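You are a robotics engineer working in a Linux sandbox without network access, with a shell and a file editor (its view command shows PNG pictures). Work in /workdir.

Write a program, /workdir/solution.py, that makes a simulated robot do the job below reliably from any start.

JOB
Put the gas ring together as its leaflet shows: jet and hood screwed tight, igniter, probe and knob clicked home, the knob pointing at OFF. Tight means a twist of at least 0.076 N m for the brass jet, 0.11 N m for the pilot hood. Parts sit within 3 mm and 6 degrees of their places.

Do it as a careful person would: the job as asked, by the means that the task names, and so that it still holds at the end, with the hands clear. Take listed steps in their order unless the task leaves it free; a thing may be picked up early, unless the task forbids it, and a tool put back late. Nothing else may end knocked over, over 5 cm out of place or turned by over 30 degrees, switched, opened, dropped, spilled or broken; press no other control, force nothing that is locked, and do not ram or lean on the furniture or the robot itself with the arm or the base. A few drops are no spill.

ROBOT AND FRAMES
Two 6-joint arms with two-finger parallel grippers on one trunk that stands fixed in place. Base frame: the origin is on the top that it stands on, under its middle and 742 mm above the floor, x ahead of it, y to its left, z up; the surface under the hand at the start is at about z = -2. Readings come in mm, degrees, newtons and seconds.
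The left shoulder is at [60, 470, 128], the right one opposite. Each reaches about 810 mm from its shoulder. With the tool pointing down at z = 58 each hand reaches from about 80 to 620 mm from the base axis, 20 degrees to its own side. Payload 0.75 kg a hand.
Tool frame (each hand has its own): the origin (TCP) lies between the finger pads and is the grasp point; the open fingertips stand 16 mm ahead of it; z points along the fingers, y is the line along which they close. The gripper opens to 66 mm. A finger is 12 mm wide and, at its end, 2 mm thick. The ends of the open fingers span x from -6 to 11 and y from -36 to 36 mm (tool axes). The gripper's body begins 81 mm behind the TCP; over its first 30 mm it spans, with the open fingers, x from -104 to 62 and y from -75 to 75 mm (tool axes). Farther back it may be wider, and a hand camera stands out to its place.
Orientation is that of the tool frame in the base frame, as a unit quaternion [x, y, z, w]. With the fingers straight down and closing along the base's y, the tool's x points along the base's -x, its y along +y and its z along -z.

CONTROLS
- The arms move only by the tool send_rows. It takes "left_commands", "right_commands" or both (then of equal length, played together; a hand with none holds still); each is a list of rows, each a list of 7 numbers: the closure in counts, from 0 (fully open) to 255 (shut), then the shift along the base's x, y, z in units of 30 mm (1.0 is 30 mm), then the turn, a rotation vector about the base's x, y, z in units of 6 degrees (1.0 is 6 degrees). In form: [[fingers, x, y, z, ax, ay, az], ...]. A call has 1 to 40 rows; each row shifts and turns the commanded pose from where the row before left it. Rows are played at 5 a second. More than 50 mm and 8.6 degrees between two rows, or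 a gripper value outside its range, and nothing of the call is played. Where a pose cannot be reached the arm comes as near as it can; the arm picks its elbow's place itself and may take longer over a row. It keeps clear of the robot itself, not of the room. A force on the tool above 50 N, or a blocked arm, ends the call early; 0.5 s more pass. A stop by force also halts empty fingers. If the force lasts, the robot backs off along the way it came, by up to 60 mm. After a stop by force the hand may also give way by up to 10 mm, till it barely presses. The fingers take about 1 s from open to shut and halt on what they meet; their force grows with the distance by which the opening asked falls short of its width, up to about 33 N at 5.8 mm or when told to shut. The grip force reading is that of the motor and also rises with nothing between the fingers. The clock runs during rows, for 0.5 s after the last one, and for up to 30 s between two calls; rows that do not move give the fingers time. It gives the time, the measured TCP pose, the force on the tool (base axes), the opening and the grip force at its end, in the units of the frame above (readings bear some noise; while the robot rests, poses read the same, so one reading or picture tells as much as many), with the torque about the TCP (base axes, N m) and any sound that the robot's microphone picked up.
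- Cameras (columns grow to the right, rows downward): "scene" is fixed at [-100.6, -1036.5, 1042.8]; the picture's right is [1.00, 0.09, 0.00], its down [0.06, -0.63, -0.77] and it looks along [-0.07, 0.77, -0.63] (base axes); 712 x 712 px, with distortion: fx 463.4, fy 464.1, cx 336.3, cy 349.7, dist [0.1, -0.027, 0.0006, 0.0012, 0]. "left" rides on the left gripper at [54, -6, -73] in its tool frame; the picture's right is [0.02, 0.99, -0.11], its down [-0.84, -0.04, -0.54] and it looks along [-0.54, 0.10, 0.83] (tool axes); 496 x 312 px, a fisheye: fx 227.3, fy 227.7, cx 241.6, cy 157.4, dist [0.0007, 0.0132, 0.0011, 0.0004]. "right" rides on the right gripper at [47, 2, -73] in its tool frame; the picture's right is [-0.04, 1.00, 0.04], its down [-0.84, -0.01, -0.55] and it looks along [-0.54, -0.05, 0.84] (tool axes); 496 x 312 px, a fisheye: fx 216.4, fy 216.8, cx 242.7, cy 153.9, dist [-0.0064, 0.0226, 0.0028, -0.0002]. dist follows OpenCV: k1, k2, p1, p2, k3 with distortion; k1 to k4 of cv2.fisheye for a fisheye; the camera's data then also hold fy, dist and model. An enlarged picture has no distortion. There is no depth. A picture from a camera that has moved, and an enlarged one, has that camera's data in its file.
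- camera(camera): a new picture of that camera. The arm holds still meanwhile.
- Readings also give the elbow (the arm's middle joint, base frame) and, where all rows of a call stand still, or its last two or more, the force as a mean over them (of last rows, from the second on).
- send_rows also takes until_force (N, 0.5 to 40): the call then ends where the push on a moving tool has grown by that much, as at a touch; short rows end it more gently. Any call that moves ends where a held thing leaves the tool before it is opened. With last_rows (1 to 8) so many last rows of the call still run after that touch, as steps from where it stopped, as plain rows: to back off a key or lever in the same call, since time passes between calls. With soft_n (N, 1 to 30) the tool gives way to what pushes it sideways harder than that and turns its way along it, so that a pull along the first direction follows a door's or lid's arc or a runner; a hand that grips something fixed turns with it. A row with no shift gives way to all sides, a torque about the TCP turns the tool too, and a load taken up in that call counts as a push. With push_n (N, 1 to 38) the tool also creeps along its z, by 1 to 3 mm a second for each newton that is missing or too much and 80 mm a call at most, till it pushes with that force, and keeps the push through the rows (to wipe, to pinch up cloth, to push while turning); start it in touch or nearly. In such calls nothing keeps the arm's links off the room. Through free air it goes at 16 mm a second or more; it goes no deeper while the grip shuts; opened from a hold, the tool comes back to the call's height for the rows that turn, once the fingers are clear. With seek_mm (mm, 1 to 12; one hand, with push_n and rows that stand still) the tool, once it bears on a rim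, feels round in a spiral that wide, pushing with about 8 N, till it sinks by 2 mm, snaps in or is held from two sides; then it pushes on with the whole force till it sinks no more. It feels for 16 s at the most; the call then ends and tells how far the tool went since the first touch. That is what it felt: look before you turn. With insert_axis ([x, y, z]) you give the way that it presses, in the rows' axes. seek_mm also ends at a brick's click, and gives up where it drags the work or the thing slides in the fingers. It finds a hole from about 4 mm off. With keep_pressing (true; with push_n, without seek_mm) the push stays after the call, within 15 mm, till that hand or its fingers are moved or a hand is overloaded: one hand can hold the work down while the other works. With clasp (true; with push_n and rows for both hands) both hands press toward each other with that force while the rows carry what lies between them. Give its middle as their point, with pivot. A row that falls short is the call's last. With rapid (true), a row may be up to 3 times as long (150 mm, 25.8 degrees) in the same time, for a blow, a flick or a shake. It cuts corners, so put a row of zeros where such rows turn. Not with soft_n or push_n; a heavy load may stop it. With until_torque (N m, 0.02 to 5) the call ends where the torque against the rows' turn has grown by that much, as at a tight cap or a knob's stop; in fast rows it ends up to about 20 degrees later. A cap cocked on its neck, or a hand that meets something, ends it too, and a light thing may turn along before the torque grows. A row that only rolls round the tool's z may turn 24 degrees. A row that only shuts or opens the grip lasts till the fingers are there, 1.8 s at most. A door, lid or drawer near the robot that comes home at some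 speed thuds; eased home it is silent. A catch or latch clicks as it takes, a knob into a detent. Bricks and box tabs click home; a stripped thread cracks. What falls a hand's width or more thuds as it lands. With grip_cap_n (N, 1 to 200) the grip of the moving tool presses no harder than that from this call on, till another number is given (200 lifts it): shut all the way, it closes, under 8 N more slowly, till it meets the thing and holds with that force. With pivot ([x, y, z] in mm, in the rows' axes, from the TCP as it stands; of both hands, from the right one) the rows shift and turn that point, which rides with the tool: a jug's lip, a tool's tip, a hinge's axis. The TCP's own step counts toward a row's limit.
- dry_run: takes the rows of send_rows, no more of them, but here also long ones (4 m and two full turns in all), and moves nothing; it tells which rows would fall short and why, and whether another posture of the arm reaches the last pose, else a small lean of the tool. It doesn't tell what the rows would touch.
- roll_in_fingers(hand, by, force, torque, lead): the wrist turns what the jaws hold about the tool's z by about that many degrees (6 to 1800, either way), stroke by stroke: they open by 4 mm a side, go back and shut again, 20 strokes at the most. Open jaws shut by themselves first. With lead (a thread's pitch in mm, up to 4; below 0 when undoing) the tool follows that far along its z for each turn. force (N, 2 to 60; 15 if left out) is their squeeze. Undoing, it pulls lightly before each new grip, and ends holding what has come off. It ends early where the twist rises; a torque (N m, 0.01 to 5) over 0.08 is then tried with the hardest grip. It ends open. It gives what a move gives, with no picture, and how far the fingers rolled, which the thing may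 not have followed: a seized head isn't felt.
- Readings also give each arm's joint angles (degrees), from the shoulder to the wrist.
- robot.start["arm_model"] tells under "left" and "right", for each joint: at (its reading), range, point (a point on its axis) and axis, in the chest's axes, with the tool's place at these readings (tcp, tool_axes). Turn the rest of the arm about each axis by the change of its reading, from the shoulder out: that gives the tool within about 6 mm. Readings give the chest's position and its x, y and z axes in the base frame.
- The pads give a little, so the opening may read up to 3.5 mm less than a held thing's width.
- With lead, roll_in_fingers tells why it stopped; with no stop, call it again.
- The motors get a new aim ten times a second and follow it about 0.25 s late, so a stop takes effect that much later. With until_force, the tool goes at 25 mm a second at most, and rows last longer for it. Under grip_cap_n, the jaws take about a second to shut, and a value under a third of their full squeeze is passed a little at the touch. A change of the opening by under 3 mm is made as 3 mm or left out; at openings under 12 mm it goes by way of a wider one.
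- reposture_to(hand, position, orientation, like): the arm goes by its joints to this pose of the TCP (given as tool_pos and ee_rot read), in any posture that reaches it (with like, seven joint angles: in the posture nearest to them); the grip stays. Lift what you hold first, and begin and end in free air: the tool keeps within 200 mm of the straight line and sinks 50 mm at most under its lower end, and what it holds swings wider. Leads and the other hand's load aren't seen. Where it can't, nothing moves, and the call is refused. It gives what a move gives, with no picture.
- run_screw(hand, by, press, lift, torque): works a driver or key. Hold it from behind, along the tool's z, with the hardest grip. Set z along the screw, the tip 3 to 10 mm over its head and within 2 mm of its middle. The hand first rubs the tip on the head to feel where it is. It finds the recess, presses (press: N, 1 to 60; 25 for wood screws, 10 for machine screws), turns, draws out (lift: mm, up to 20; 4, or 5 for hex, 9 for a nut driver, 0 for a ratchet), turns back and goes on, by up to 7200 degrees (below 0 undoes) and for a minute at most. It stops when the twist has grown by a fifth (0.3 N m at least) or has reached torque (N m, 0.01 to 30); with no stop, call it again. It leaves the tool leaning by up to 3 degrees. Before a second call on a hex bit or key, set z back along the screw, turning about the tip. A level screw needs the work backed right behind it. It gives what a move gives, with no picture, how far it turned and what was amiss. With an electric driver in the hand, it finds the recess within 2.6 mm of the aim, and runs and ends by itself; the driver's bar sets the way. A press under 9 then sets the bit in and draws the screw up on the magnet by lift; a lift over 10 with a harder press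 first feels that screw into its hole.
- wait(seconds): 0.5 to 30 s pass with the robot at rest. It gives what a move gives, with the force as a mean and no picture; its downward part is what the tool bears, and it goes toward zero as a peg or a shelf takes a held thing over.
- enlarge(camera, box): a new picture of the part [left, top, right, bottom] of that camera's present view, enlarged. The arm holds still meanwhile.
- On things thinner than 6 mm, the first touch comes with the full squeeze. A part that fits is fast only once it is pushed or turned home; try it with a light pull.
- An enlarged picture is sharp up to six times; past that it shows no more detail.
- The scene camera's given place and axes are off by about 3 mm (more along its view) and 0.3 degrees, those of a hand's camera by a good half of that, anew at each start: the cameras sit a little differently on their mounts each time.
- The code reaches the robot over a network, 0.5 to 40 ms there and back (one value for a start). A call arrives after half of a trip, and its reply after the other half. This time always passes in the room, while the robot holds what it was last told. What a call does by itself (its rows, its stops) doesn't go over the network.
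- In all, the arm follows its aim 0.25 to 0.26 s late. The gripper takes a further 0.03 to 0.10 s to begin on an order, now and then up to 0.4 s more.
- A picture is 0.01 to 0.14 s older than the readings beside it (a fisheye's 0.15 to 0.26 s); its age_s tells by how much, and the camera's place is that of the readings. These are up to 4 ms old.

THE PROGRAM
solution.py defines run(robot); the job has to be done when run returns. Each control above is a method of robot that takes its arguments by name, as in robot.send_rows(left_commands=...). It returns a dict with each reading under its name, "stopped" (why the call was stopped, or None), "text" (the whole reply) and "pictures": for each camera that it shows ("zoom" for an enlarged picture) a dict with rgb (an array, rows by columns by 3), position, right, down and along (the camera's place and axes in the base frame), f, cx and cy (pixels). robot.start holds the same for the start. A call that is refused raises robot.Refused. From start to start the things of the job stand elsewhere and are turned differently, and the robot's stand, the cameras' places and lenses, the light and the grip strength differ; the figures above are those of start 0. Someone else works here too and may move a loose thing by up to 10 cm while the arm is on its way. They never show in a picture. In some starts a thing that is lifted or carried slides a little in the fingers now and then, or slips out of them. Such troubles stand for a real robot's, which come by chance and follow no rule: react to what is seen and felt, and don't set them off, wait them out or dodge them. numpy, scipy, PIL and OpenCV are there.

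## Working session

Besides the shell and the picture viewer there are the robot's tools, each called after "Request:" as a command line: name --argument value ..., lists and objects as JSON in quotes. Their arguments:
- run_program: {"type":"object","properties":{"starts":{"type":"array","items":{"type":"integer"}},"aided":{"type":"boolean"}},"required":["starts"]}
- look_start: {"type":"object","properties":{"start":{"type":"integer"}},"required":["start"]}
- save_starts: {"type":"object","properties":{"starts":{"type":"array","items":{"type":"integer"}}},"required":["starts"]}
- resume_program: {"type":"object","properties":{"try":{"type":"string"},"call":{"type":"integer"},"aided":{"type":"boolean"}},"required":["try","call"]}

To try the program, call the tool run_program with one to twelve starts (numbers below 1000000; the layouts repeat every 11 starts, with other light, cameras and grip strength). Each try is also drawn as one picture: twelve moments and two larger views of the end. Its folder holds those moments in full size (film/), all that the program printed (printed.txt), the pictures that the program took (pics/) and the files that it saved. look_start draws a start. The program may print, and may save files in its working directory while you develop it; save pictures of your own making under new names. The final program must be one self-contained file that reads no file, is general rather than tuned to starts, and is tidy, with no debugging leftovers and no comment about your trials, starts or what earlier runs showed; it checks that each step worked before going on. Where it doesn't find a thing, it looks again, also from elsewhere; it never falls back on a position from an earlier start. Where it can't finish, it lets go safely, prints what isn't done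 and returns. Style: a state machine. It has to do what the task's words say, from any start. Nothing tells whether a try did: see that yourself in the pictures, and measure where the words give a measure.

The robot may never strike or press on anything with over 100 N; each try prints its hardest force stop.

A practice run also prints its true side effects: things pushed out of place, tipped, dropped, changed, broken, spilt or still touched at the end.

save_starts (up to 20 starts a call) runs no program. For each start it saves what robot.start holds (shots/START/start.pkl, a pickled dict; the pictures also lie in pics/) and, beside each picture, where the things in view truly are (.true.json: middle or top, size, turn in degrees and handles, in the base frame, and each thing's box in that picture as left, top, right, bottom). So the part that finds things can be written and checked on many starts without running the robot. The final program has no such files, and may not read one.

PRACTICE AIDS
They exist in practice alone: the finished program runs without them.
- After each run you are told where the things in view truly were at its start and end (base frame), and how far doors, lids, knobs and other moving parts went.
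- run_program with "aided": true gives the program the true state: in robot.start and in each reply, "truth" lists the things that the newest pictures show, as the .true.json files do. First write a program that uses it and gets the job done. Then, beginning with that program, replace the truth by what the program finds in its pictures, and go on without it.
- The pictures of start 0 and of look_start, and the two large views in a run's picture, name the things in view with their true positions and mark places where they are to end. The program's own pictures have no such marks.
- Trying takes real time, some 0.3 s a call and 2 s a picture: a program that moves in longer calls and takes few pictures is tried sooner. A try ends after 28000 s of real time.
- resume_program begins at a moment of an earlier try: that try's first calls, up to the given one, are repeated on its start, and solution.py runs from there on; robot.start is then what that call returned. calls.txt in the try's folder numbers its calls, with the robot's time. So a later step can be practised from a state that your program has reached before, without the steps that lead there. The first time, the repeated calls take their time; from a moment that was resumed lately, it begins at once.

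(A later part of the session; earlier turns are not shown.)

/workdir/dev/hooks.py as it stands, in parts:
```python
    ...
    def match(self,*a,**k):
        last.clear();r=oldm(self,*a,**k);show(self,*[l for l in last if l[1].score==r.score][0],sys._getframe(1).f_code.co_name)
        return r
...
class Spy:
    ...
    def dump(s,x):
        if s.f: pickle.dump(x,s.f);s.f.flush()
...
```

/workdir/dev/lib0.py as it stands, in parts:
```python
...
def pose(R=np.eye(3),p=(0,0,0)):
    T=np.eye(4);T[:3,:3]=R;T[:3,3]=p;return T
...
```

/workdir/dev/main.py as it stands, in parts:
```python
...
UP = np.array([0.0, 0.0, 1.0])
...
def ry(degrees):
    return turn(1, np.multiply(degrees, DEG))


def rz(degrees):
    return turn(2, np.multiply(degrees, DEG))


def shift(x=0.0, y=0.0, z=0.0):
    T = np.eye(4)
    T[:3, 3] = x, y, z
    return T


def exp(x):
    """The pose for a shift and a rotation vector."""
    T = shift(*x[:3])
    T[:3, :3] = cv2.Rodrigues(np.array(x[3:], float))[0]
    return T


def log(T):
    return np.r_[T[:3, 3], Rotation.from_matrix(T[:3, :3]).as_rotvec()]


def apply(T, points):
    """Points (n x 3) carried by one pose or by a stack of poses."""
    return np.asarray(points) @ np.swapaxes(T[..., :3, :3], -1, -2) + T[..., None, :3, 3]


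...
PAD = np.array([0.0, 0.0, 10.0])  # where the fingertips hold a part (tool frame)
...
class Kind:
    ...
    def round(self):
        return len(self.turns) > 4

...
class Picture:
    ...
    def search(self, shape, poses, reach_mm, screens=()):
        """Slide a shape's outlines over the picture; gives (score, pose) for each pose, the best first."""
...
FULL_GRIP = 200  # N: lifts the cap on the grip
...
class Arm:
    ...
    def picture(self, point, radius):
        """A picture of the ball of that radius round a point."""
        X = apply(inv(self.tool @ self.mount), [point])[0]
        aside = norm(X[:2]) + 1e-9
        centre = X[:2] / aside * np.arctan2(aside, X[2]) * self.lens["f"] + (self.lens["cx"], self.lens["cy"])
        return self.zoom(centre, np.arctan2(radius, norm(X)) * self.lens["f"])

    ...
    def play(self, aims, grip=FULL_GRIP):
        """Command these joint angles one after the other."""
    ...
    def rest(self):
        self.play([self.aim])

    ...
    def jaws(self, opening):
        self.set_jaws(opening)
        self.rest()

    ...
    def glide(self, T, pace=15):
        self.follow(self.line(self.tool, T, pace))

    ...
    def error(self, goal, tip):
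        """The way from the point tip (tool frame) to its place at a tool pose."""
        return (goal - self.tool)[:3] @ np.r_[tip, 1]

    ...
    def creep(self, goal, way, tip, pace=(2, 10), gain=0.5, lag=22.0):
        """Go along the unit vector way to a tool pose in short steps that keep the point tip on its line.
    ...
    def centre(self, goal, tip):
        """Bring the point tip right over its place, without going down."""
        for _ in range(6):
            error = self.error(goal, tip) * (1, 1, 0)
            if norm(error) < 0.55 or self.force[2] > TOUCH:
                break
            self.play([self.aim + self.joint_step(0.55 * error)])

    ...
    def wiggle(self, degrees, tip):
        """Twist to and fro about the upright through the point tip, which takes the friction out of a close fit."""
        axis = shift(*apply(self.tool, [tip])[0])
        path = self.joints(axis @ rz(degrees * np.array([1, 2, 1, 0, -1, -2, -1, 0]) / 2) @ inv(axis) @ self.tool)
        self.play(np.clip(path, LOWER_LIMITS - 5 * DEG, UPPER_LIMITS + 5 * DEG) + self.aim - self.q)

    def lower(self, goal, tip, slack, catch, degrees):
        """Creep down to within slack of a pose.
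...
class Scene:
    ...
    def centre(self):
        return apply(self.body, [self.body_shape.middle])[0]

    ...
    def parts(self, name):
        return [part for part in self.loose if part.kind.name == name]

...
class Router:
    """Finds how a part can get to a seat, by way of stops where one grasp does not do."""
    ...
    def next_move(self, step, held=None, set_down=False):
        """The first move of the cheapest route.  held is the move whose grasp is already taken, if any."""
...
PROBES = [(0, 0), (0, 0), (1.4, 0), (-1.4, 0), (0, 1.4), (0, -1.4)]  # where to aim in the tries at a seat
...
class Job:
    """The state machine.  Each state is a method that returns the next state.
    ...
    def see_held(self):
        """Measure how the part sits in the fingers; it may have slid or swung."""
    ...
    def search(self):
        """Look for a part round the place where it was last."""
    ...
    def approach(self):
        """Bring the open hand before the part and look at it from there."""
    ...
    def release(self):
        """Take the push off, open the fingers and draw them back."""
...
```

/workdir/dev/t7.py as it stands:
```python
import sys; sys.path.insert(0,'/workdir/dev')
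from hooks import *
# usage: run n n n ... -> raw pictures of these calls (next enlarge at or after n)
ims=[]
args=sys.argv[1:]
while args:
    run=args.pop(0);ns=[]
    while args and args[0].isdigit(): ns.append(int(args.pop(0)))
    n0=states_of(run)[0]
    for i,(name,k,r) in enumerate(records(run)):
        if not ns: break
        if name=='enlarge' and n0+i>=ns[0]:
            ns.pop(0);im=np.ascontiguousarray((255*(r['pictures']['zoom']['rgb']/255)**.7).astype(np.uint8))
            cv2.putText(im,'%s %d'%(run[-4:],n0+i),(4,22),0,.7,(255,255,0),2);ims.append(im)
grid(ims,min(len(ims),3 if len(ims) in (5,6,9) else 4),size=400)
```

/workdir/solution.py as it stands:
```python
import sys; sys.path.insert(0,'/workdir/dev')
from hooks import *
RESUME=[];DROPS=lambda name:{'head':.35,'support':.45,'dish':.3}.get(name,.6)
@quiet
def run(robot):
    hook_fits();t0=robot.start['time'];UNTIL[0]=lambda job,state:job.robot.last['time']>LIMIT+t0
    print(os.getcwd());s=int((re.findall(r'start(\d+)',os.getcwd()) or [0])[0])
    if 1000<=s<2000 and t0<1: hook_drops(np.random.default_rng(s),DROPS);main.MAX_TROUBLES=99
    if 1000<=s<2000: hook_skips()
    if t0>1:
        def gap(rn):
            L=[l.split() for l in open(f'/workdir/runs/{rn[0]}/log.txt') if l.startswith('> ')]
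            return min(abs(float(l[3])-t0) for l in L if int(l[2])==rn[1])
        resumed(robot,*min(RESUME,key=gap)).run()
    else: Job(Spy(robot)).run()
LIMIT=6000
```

```bash
cd /workdir && grep "enlarge" runs/036_start1019/calls.txt | awk '$1>2236 && $1<2262{printf "%s ",$1}'; echo; grep "enlarge" runs/036_start1019/calls.txt | awk '$1>1795 && $1<1850{printf "%s ",$1}'; echo;  python3 dev/t7.py 036_start1015 2371 2379 2386 2460 036_start1019 1819 1843 2244 2252
```

```text
2240 2241 2242 2243 2244 2248 2249 2250 2251 2252 2255 2256 2257 2258 2259 
1799 1800 1801 1802 1803 1807 1808 1809 1810 1811 1815 1816 1817 1818 1819 1824 1825 1826 1827 1828 1832 1833 1834 1835 1836 1839 1840 1841 1842 1843 1848 1849 
```

View /workdir/pics/m.png

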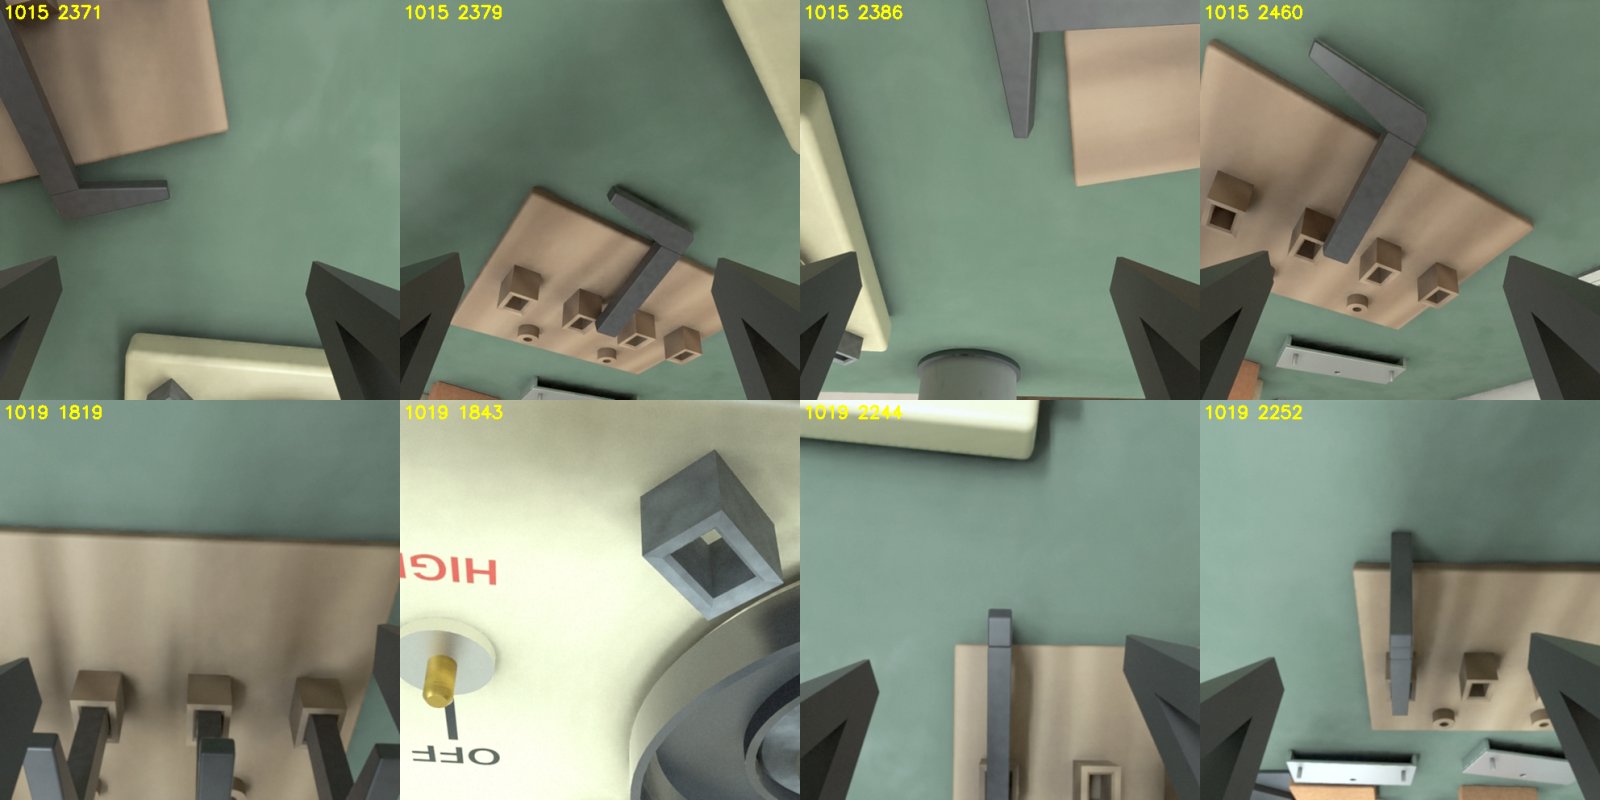

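```bash
cd /workdir && ls runs | grep start | sed 's/_start.*//' | uniq -c | tail -12; cat > dev/t20.py <<'E'
import glob,re,collections
import numpy as np
C=collections.Counter();S=collections.Counter()
for f in sorted(glob.glob('/workdir/runs/0[23]*_start*/log.txt')):
    st='';name='';prev='';first=False;run=f.split('/')[3]
    for l in open(f):
        if l.startswith('> '):
            prev,st=st,l.split()[1];first=prev=='carry';n=l.split()[2]
            if st=='carry': C[name]+=1
        elif l.startswith('PLAN'): name=l.split()[1];plan=l.split()[5]+l.split()[10]
        elif re.match('[a-z_]+: ',l) and ('left the' in l): S[name]+=1;print('SLIP',run,n,name,plan,l[:80].strip())
        elif ' held ' in l and first:
            first=False;v=np.array(re.search(r'\[(.*)\]',l)[1].split(),float)
            if np.linalg.norm(v[:3])>4.2 or np.linalg.norm(v[3:])>4: print('  slide',run,n,name,plan,l.split()[2],v)
print(C,S)
E
python3 dev/t20.py | cut -c1-150 | tail -60
```

```text
      1 018
      1 019
      1 020
      2 021
      9 022
      1 030
      1 031
      1 032
     12 033
      1 034
      2 035
     12 036Traceback (most recent call last):
  File "/workdir/dev/t20.py", line 10, in <module>
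    elif l.startswith('PLAN'): name=l.split()[1];plan=l.split()[5]+l.split()[10]
                                                                   ~~~~~~~~~^^^^
IndexError: list index out of range
```

```bash
cd /workdir && sed -i "s/plan=l.split()\[5\]+l.split()\[10\]/plan=''.join(l.split()[5:11:5])/" dev/t20.py && python3 dev/t20.py | cut -c1-150 | tail -60
```

```text
  slide 033_start1001 773 dish L0 0.13 [ 4.83  0.69  0.28 -0.63 -0.11 -0.  ]
SLIP 033_start1001 924 cross L0 carry: the left arm was stopped: stopped in row 5 (left hand): the held thing le
SLIP 033_start25 823 head L1 carry: the left arm was stopped: stopped in row 6 (left hand): the held thing le
  slide 033_start27 1745 support R10 0.62 [ 4.59  0.38 -2.41 -0.29  2.13  0.42]
  slide 033_start27 1804 support L0 0.74 [-1.81  0.71  3.85 -0.41  0.64 -0.47]
  slide 033_start27 1861 support R9 0.6 [ 3.99 -0.33 -3.17  0.43  1.25  0.27]
  slide 033_start27 2211 support R6 0.68 [ 6.17  0.12  4.41 -0.76  1.27 -0.09]
  slide 033_start29 1346 support R12 0.74 [ 3.54  0.33 -2.31 -0.14  0.87  0.22]
  slide 036_start1013 966 dish L0 0.35 [ 1.83  0.32 -0.84 -0.19 24.13 -0.08]
SLIP 036_start1013 1035 dish L4 carry: the left arm was stopped: stopped in row 7 (left hand): the held thing le
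  slide 036_start1013 1036 dish L4 0.27 [ 3.27  1.18 -0.17  1.72  8.31 -0.16]
SLIP 036_start1015 1389 head R39 carry: the right arm was stopped: stopped in row 6 (right hand): the held thing
  slide 036_start1015 2293 support R10 0.76 [ 0.56  0.02  3.59  0.29  5.58 -0.84]
  slide 036_start1019 1102 dish L0 0.27 [ 7.2  -0.17  0.12  4.69 23.75 -0.  ]
  slide 036_start1019 1472 head L9 0.46 [ 2.46 -0.2   5.3  -0.11  8.7  -0.03]
  slide 036_start1019 1983 support R9 0.75 [ 3.53 -0.08 -3.25 -0.12  2.08 -0.06]
  slide 036_start1019 2114 support R9 0.75 [ 3.72 -0.1  -3.27 -0.17  2.04  0.01]
  slide 036_start31 1177 support R9 0.73 [ 3.67 -0.27 -3.57  0.27  2.18  0.33]
  slide 036_start31 1325 support R9 0.73 [ 3.9   0.23 -3.78 -0.15  2.17  0.36]
  slide 036_start31 1387 support L0 0.62 [ 4.8   0.5   4.49 -0.19  0.21  0.41]
  slide 036_start32 1123 support R10 0.78 [ 5.   -0.18 -2.    0.26  3.91 -0.03]
  slide 036_start32 1252 support R10 0.77 [ 4.03 -0.13 -2.72  0.2   1.15 -0.38]
  slide 036_start32 1308 support L0 0.63 [-3.49 -0.51  2.29  0.54 -1.44 -0.25]
  slide 036_start32 1446 support R10 0.75 [ 3.93 -0.09 -2.8   0.1   1.14 -0.35]
  slide 036_start33 1342 support R19 0.55 [-0.45 -0.53 -2.26  0.43 14.35 -0.34]
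  slide 036_start34 1247 support L12 0.72 [-2.04  0.12 -0.86 -0.24  4.49 -0.22]
  slide 036_start34 1440 support L32 0.78 [7.700e-01 1.000e-02 8.500e-01 6.400e-01 1.459e+01 5.500e-01]
  slide 036_start36 1146 support R1 0.76 [ 4.38 -0.39 -2.92  0.15  1.86 -0.63]
  slide 036_start36 1475 support R1 0.75 [ 4.09  0.62 -2.64 -0.37  1.78  0.34]
  slide 036_start37 1276 support R5 0.72 [ 5.04 -0.06 -3.43 -0.02  1.98 -0.15]
  slide 036_start38 1360 support R10 0.63 [ 3.43  0.09 -3.43  0.24  1.92  0.31]
Counter({'head': 92, 'support': 91, 'igniter': 38, 'probe': 38, 'jet': 34, 'collar': 26, 'cross': 25, 'dish': 24, 'hood': 20, 'knob': 17, '': 2}) Coun
```

```bash
cd /workdir; sed -n '/^class Shape/,/^def /p' src/b_models.py | head -120; sed -n '/^class Kind/,$p' src/b_models.py
```

```text
class Shape:
    """A rigid thing: samples of its edges and round outlines, and its convex solids."""

    def __init__(self, *hulls):
        self.edges = np.zeros((0, 6))  # point, direction
        self.limbs = np.zeros((0, 9))  # centre, axis, radius, taper, side
        self.hulls = list(hulls)

    def line(self, a, b, n):
        step = np.subtract(b, a)
        t = (np.arange(n)[:, None] + 0.7) / (n + 0.4)
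        self.edges = np.vstack([self.edges, np.c_[a + t * step, 0 * t + step / norm(step)]])

    def loop(self, corners, n):
        for a, b in zip(corners, np.roll(corners, -1, 0)):
            self.line(a, b, n)

    def ring(self, radius, z, n, centre=(0, 0)):
        self.edges = np.vstack([self.edges, np.c_[circle(radius, z, n, centre), np.cross(UP, circle(1, 0, n))]])

    def rod(self, a, b, r0, r1, n):
        step = np.subtract(b, a)
        for t, side in itertools.product((np.arange(n) + 0.5) / max(n, 1), (-1, 1)):
            limb = [*(a + t * step), *(step / norm(step)), r0 + t * (r1 - r0), (r1 - r0) / norm(step), side]
            self.limbs = np.vstack([self.limbs, limb])

    def lathe(self, profile, n, centre=(0, 0)):
        slopes = np.arctan2(*np.diff(profile, axis=0).T)
        for (radius, z), bend in zip(profile, [1, *abs(np.diff(slopes)), 1]):
            if bend > 23 * DEG:  # a gentler one shows no edge
                self.ring(radius, z, n, centre)
        for (r0, z0), (r1, z1) in zip(profile, profile[1:]):
            self.rod((*centre, z0), (*centre, z1), r0, r1, int((z1 - z0) / 2.6))
        self.hulls.append(np.vstack([circle(radius, z, 20, centre) for radius, z in profile]))

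    def prism(self, low, high, n, m):
        self.loop(low, n)
        self.loop(high, n)
        for a, b in zip(low, high):
            self.line(a, b, m)
        self.hulls.append(np.vstack([low, high]))

    def join(self, other, T):
        """Add another shape, carried (and perhaps scaled) by T."""
        scale = norm(T[:3, 0])
        R = T[:3, :3].T / scale
        e, m = other.edges, other.limbs
        self.edges = np.vstack([self.edges, np.c_[apply(T, e[:, :3]), e[:, 3:] @ R]])
        self.limbs = np.vstack([self.limbs, np.c_[apply(T, m[:, :3]), m[:, 3:6] @ R, m[:, 6] * scale, m[:, 7:]]])
        self.hulls += [apply(T, hull) for hull in other.hulls]
        return self

    def scaled(self, scale):
        return Shape().join(self, np.diag([scale, scale, scale, 1]))

    @cached_property
    def planes(self):
        return [np.unique(np.round(ConvexHull(hull).equations, 5), axis=0) for hull in self.hulls]

    @cached_property
    def corners(self):
        return np.vstack(self.hulls)

    @cached_property
    def middle(self):
        return (self.corners.min(0) + self.corners.max(0)) / 2

    @cached_property
    def radius(self):
        return norm(self.corners - self.middle, axis=1).max()

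    def skin(self, spacing):
        """Points on the surface, about that far apart."""
        points = [self.corners]
        for hull in self.hulls:
            for triangle in hull[ConvexHull(hull).simplices]:
                n = int(2 * np.ptp(triangle, axis=0).max() / spacing) + 1
                points.append(np.array([(i, j, n - i - j) for i in range(n + 1) for j in range(n + 1 - i)]) @ triangle / n)
        points = np.vstack(points)
        return points[np.unique(np.round(points / spacing), axis=0, return_index=True)[1]]

    def outline(self, eye):
        """Points and directions of all edges as seen from the eye, and which of them exist."""
        centre, axis, radius, taper, side = np.split(self.limbs, [3, 6, 7, 8], axis=1)
        height = ((eye - centre) * axis).sum(1, keepdims=True)
        out = eye - centre - height * axis
        distance = norm(out, axis=1, keepdims=True) + 1e-9
        c = np.clip((radius + taper * height) / distance, -1, 1)
        normal = (c * out + side * np.sqrt(1 - c * c) * np.cross(axis, out)) / distance
        return (np.vstack([self.edges[:, :3], centre + radius * normal]),
                np.vstack([self.edges[:, 3:], axis + taper * normal]),
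                np.r_[np.ones(len(self.edges), bool), abs(c[:, 0]) < 0.9])

    def holds(self, points, grow):
        return np.any([(points @ planes[:, :3].T + planes[:, 3] < grow).all(1) for planes in self.planes], axis=0)

    def hides(self, eye, points, grow):
        hidden = np.zeros(len(points), bool)
        for planes in self.planes:
            slope = (points - eye) @ planes[:, :3].T + 1e-9
            t = (grow - planes[:, :3] @ eye - planes[:, 3]) / slope
            hidden |= np.where(slope < 0, t, 0).max(1, initial=0) < np.where(slope > 0, t, 1).min(1, initial=1)
        return hidden


# The gas ring at its nominal size.  Each thing's origin is the middle of its
# foot; the body's is on the burner's axis, with x toward the knob.
DECK = 32.0
BUSH = 21.97
SPINDLE = (128.07, -18.71)
PEG = 38.45
SOCKETS = [rz(a) @ shift(100, 0, DECK) for a in (45, 135, 225, 315)]


def body_shape():
class Kind:
    """A sort of part.

    opening: of the jaws on the way to it.  depth: how far it slides on after
    the first touch.  hover: the height over its seat from which it is let down.
    proud: how high it may stand before it is fastened.  catch: from how far aside
    its chamfer leads it in.  wiggle: the degrees by which it is twisted where it
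    sticks.  folds: its symmetry about z.  rests: the ways it can lie.
    marks: fine edges, tried at each spin.
    """

    def __init__(self, scale, name, shape, colour, grasps, opening, depth, hover,
                 proud=0, catch=3, wiggle=3, folds=24, rests=(0, 180, 90), marks=Shape(), spins=(0,)):
        self.name, self.colour, self.opening, self.catch, self.wiggle = name, colour, opening, catch, wiggle
        self.shape = shape.scaled(scale)
        self.marked = shape.scaled(scale).join(marks.scaled(scale), WORLD)
        self.depth, self.hover, self.proud = depth * scale, hover * scale, proud * scale
        self.entered = 0.6 * self.proud + 0.4 * self.depth  # lower than this over its seat, it has found its way in
        self.turns, self.spins = rz(np.arange(folds) * 360 / folds), rz(spins)
        self.grasps, self.widths, self.costs = (np.array(column, float) for column in zip(*grasps))
        self.grasps[:, :3, 3] += (scale - 1) * apply(self.grasps, [PAD])[:, 0]
        self.widths *= scale
        self.rests = [shift(z=-apply(R, self.shape.corners)[:, 2].min()) @ R for R in rx(rests)]
        self.skin = self.shape.skin(6)
        core = np.vstack([0.4 * hull.mean(0) + 0.6 * hull for hull in self.shape.hulls if np.ptp(hull[:, 0]) > 8 * scale])
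        self.core = core[np.linspace(0, len(core) - 1, 14).astype(int)]

    @property
    def round(self):
        return len(self.turns) > 4

    def attitudes(self, rest, step=10):
        """The headings of a way of lying that give different outlines."""
        span = 360 if abs(rest[2, 2]) < 0.9 else 1 if self.round or len(self.spins) > 1 else 360 // len(self.turns)
        return rz(range(0, span, step)) @ shift(*-apply(rest, [self.shape.middle])[0, :2]) @ rest

    def nearest(self, pose, other):
        """Of the poses that look like pose, the one that is turned least from the other."""
        alike = pose @ self.turns
        return alike[(alike[:, :3, 0] @ other[:3, 0]).argmax()]


def make_kinds(scale):
    kind = partial(Kind, scale)
    pin = dict(shape=pin_shape(), grasps=pin_grasps(), opening=25, depth=7.4, hover=22, proud=2.5, wiggle=15, rests=(0, 90))
    kinds = [
        kind("jet", turned_shape(4.75, (8.3, 0), (8.8, 1.3), (8.8, 12.7), (6.14, 15.1)), BRASS, round_grasps(17.6, 15.1, 9.5),
             opening=36, depth=7.5, hover=22, proud=4.5),
        kind("igniter", colour=grey(-0.1, 2), **pin),
        kind("probe", colour=COPPER, **pin),
        kind("collar", collar_shape(), ((0.02, -0.16, -3), (0.45, 0.4, 0.7)), round_grasps(33.6, 37.2, 30),
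             opening=52, depth=9.1, hover=66, catch=1, folds=4, rests=(0, 90)),
        kind("dish", dish_shape(), grey(-3, 0.4), [(pinch((0, y, 19.5), 0, t), 2.9, 0) for y in (-76, 76) for t in (-10, 0, 10)],
             opening=18, depth=5.7, hover=76, rests=(0,)),
        kind("cross", cross_shape(), ((0.09, -2, -1), (0.6, 0.4, 0.7)),
             [(pinch((0, 0, 26 + abs(t) / 12), 45, t), 16.6, 0) for t in TILTS],
             opening=32, depth=5.8, hover=30, folds=4, rests=(0,)),
        kind("head", turned_shape(9, (12.6, 0), (14.15, 4.2), (14.15, 14.7), (12.23, 17.8)), grey(-0.9, 0.6),
             round_grasps(28.2, 17.8, 9), opening=44, depth=8.5, hover=23, marks=head_holes(), spins=range(-15, 15, 5)),
        kind("hood", turned_shape(3.85, (11.05, 0), (11.05, 11.15), (8.42, 13.8)), grey(-0.3, 2), round_grasps(22.1, 13.8, 8.7),
             opening=38, depth=10, hover=25, proud=3.8),
        kind("support", support_shape(), grey(-3, 0.05), support_grasps(),
             opening=25, depth=16.7, hover=31, folds=1, rests=(0, 90, -90)),
        kind("knob", turned_shape(5.1, (17.7, 0), (16.28, 19.6)), RED, round_grasps(34.2, 21, 11, range(0, 360, 15)),
             opening=52, depth=11.9, hover=26, proud=7, folds=1, marks=knob_mark(), spins=range(0, 360, 3)),
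    ]
    return {kind.name: kind for kind in kinds}
```

```bash
cd /workdir && cat src/g_route.py && sed -n '/^def support_shape/,/^def [a-z]*_shape/p;/^def support_grasps/,/^def /p;/^def pinch/,/^def /p' src/b_models.py
```

```text
# ------------------------------------------------------------------ routes

TWISTS = {"jet": 0.076, "hood": 0.11}  # N m
CLICKS = ("igniter", "probe", "knob")
RELAY = 5.0  # the cost of putting a part down for a new grasp

# One pick and place: the arm, its grasp (index and pose on the part), where the
# part goes, the step whose seat that is (None on the table), and whether it stays there.
Move = namedtuple("Move", "cost side style intent target seat final")


def square(kind, grasps):
    """Whether grasps are near enough to the part's axis for fastening it."""
    limit = 3.5 if kind.name in TWISTS else 22 if kind.name in CLICKS else 180
    return angle_deg(grasps[..., :3, 2], -UP) <= limit


class Router:
    """Finds how a part can get to a seat, by way of stops where one grasp does not do."""

    def __init__(self, scene, arms, part):
        self.scene, self.arms, self.part, self.kind = scene, arms, part, part.kind
        self.terrain = scene.terrain(part)

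    def holds(self, pose, wound=False):
        """For each arm and grasp: the cost of holding the part at a pose, and the best of its symmetric turns.

        With wound, that is one which leaves the wrist a long clockwise stroke.
        """
        kind = self.kind
        tools = pose @ kind.turns[:, None] @ kind.grasps
        costs = np.array([hold_costs(arm, tools, kind.opening, kind.hover, self.terrain) for arm in self.arms])
        rolls = np.array([arm.joints(tools)[..., 5] for arm in self.arms])
        return costs.min(1) + kind.costs / 2, (costs + wound * rolls).argmin(1)

    def free_spots(self):
        """Places on the table with room: two that both arms reach well, and one near the part."""
        bare = self.terrain.maps[0].reshape(Terrain.SIZE) < self.scene.table + 1
        spots = box(range(120, 520, 10), self.scene.centre[1] + np.arange(-400, 401, 10), [self.scene.table])
        room = cv2.distanceTransform(bare.astype(np.uint8), cv2.DIST_L2, 5)[tuple(Terrain.cells(spots).T)] * Terrain.CELL
        room -= max(self.kind.opening / 2, norm(self.kind.shape.corners[:, :2], axis=1).max())
        reaches = np.array([norm(spots[:, :2] - arm.shoulder[:2], axis=1) for arm in self.arms])
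        shared = np.maximum(reaches.max(0) - 530, 0) / 3
        near = norm(spots - self.part.middle, axis=1) / 20 + abs(reaches.min(0) - 380) / 10
        found = []
        for burden in (shared, shared, near):
            k = np.where(room > 10, np.minimum(room, 40) - burden, -np.inf).argmax()
            found += [spots[k]] * bool(room[k] > 10)
            room[norm(spots - spots[k], axis=1) < 60] = 0
        return found

    def stops(self, step):
        """Where the part can be left for a new grasp: (pose, seat, cost)."""
        scene, kind = self.scene, self.kind
        seats = [i for i in scene.todo if STEPS[i].name == kind.name and (i == step or kind.name == "support")]
        stops = [(scene.seat_of(i), i, RELAY) for i in seats]
        rests = [(WORLD, RELAY + 1)] * (kind.name != "support")
        if self.part.pose[2, 2] < 0.7:
            rests += [(rest, RELAY + 3) for rest in kind.rests if abs(rest[2, 2]) < 0.5]
            rests.append((shift(z=-self.part.bottom) @ self.part.pose, RELAY + 25))  # as it is, though it may fall over
        for spot, (rest, cost) in itertools.product(self.free_spots(), rests):
            headings = rz(range(0, 360, 90)) if kind.name == "knob" and rest is WORLD else kind.attitudes(rest, 45)
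            stops += [(shift(*spot) @ heading, None, cost) for heading in headings]
        return stops

    def hardest_seat(self):
        """Of like seats, the one to fill first, so that the others can serve as stops."""
        take = self.holds(self.part.pose)[0]
        seats = {i: self.scene.seat_of(i) for i in self.scene.todo if STEPS[i].name == self.kind.name}
        return max(seats, key=lambda i: ((take + self.holds(seats[i])[0]).min(), norm(seats[i][:3, 3] - self.part.middle)))

    def next_move(self, step, held=None, set_down=False):
        """The first move of the cheapest route.  held is the move whose grasp is already taken, if any."""
        kind, seat = self.kind, self.scene.seat_of(step)
        take, turns = self.holds(self.part.pose, self.part.seat == step and kind.name in TWISTS)
        take = take + self.part.penalties[:len(take)]
        if held:
            take[:] = np.inf
            take[held.side, held.style] = 0
        finish = np.where(square(kind, kind.grasps), self.holds(seat)[0], np.inf)
        options = [] if set_down else [(take + finish, seat, step, True)]
        if set_down or (take + finish).min() > RELAY + 2:
            stops = self.stops(step)
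            leave = np.array([self.holds(pose)[0] for pose, _, _ in stops])
            fees = np.array([fee for _, _, fee in stops])
            ends = finish
            for _ in range(3):
                onward = leave + (fees + np.minimum((leave + ends).min((1, 2)), 99 if set_down else np.inf))[:, None, None]
                ends = np.minimum(finish, onward.min(0))
            options += [(take + costs, pose, index, False) for costs, (pose, index, _) in zip(onward, stops)
                        if index is None or not set_down]
        best = min(options, key=lambda option: option[0].min(), default=None)
        if best is None or np.isinf(best[0].min()):
            return None
        side, style = np.unravel_index(best[0].argmin(), take.shape)
        intent = held.intent if held else kind.turns[turns[side, style]] @ kind.grasps[style]
        return Move(best[0].min(), side, style, intent, *best[1:])
def support_shape():
    s = Shape()
    s.prism(rectangle(7.45, 4.54, 0), rectangle(7.45, 4.54, 72.7), 0, 12)
    s.loop(rectangle(7.45, 4.54, 0), 10)
    side = np.array([(7.45, 0, 72.7), (7.45, 0, 83.5), (3.95, 0, 87), (-48.7, 0, 87), (-48.7, 0, 81.1), (-7.45, 0, 72.7)])
    faces = [side + (0, y, 0) for y in (-4.54, 4.54)]
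    for k, (along, across) in enumerate(((2, 4), (1, 6), (9, 6), (2, 10), (8, 6))):
        for face in faces:
            s.line(face[k], face[k + 1], along)
        s.line(side[k] - (0, 3.6, 0), side[k] + (0, 3.6, 0), across)
    s.hulls.append(np.vstack(faces))
    return s


FINGER = np.vstack([box((-6, 11), (0, 2.5), (16,)), box((-11, 15), (1, 10), (0,)),
                    box((-27, 30), (3.8, 29), (-45,)), box((-20, 20), (5.3, 32), (-69,))])
PALM = Shape(box((-18, 20), (-78, 78), (-69, -95)), box((-118, -35), (-26, 26), (-92, -137)),
             box((-36, 30), (-30, 30), (-95, -230)), box((20, 70), (-22, 22), (-60, -100)))


def finger_shape(opening):
def pinch(point, heading, tilt):
    """The tool's pose on a part; a tilt above 0 lifts the camera's side."""
    return shift(*point) @ rz(heading) @ ry(tilt) @ DOWN @ shift(*-PAD)


def tip_drop(tilt):
def support_grasps():
    """Low grasps from which the camera sees the foot cost least."""
    shape, foot, grasps = support_shape(), box((-7.45, 7.45), (0,), (0,)), []
    for heading, tilt, (z, cost) in itertools.product((0, 180), TILTS, ((48, 0), (58, 1), (70, 2.5))):
        eyes = apply(pinch((0, 0, z), heading, [tilt - 8, tilt, tilt + 8]), [(50, 0, -73)])[:, 0]
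        blind = sum(shape.hides(eye, foot, -0.1).all() for eye in eyes)
        grasps.append((pinch((0, 0, z), heading, tilt), 9.1, cost + 2.5 * blind))
    for heading, (z, cost) in itertools.product((90, 270), ((46, 4), (60, 5), (28, 8), (10, 12))):
        grasps += lying_grasps(z, heading, 14.9, 3.3, cost)
    for heading, tilt, point in itertools.product((0, 180), range(0, 360, 30), ((0, 0, 10), (0, 0, 48), (0, 0, 80), (-35, 0, 83))):
        grasps.append((pinch(point, heading, tilt), 9.1, 24))
    return grasps


# Ranges of log(red / green), log(blue / green) and log(green), less those of the table.
TABLE = (-0.09, -0.08, -1.2), (0.075, 0.075, 0.8)
CREAM = (0.15, -0.42, -0.8), (0.68, 0.1, 2)  # the body's enamel and the wooden rack
BRIGHT = (-0.05, -0.5, 0.25), (0.7, 0.35, 2)  # the enamel, also where it is overexposed
BRASS = (0.1, -2, -0.7), (0.75, -0.2, 2)
COPPER = (0.4, -2, -1.6), (2, -0.12, 0.4)
RED = (0.65, -0.6, -2), (3, 0.6, 1)


def grey(darkest, brightest):
```

```bash
cd /workdir && cat > dev/exp_lift.py <<'E'
import sys; sys.path.insert(0,'/workdir/dev')
from hooks import *
@quiet
def run(robot):
    s=int((re.findall(r'start(\d+)',os.getcwd()) or [0])[0]);rng=np.random.default_rng(s)
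    job=Job(Spy(robot,False));Job.trace=lambda j,s:None
    st=job.survey
    while st!=job.plan: st=st()
    sc=job.scene;out=open('lift.pkl','wb');t0=time.time()
    for rnd in range(5):
      for part in sc.parts('support')+(sc.parts('igniter')+sc.parts('probe'))*(rnd==0):
        if time.time()-t0>900 or part not in sc.loose: continue
        kind=part.kind;step={'igniter':1,'probe':2}.get(kind.name,int(rng.integers(11,15)))
        job.move=move=Router(sc,job.arms,part).next_move(step);job.part,job.step=part,step
        if not move: continue
        if job.approach()!=job.take: sc.loose.remove(part);continue
        arm=job.arm;goal=part.pose@move.intent
        arm.creep(goal,goal[:3,2],PAD,(2,12));arm.jaws(0)
        job.grasp=move.intent@exp(log(inv(goal)@arm.tool)*(1,0,1,0,1,0));job.see_held()
        mode='ABCD'[int(rng.integers(4))] if kind.name=='support' else 'A'
        snap=lambda:(arm.picture(apply(job.held_pose,[kind.depth*UP])[0],35),job.held_pose)
        shots=[snap()];start=arm.tool;F=[];play=arm.play;foot=inv(job.grasp)[:3,3]
        def spy(aims,grip=FULL_GRIP):
            play(aims,grip);F.append(np.r_[-arm.error(start,foot),arm.force[2]])
        arm.play=spy;top=shift(z=kind.depth+8)@start
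        if mode=='A': arm.creep(top,UP,PAD,(6,8))
        if mode=='B': arm.creep(top,UP,foot,(2.5,3))
        if mode in 'CD':
            a=rng.uniform(0,360);off=shift(*start[:3,3])@rz(a)@shift(2)@ry(rng.uniform(-4,4))@rz(-a+rng.uniform(-3,3))@shift(*-start[:3,3])
            arm.glide(off@start);arm.creep(shift(z=kind.depth+8)@arm.tool,UP,PAD,(6,8))
        shots.append(snap())
        if mode=='D':
            arm.wiggle(3,foot);arm.rest();shots.append(snap())
        del arm.play;F=np.array(F)
        print('LIFT',kind.name,mode,arm.side,'aside',norm(F[:,:2],axis=1).max().round(1),F[:,3])
        for p,_ in shots: p.arm=None
        pickle.dump((kind.name,mode,sc.scale,arm.table_tint,part.pose,shots,F),out);out.flush()
        arm.glide(shift(z=kind.depth+5)@start);arm.centre(start,foot)
        arm.lower(start,foot,1.5,3,3);high=-arm.error(start,foot)[2];print('  back',round(high,1))
        if high>5:
            for dx,dy in PROBES[2:]:
                arm.creep(shift(z=kind.depth+5)@start,UP,foot,(4,8));g=shift(dx,dy)@start;arm.centre(g,foot);arm.lower(g,foot,1.5,3,3);high=-arm.error(start,foot)[2];print('  back',round(high,1))
                if high<5: break
        job.release()
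    print('done')
E
cp dev/exp_lift.py solution.py
```

```text
(no output)
```

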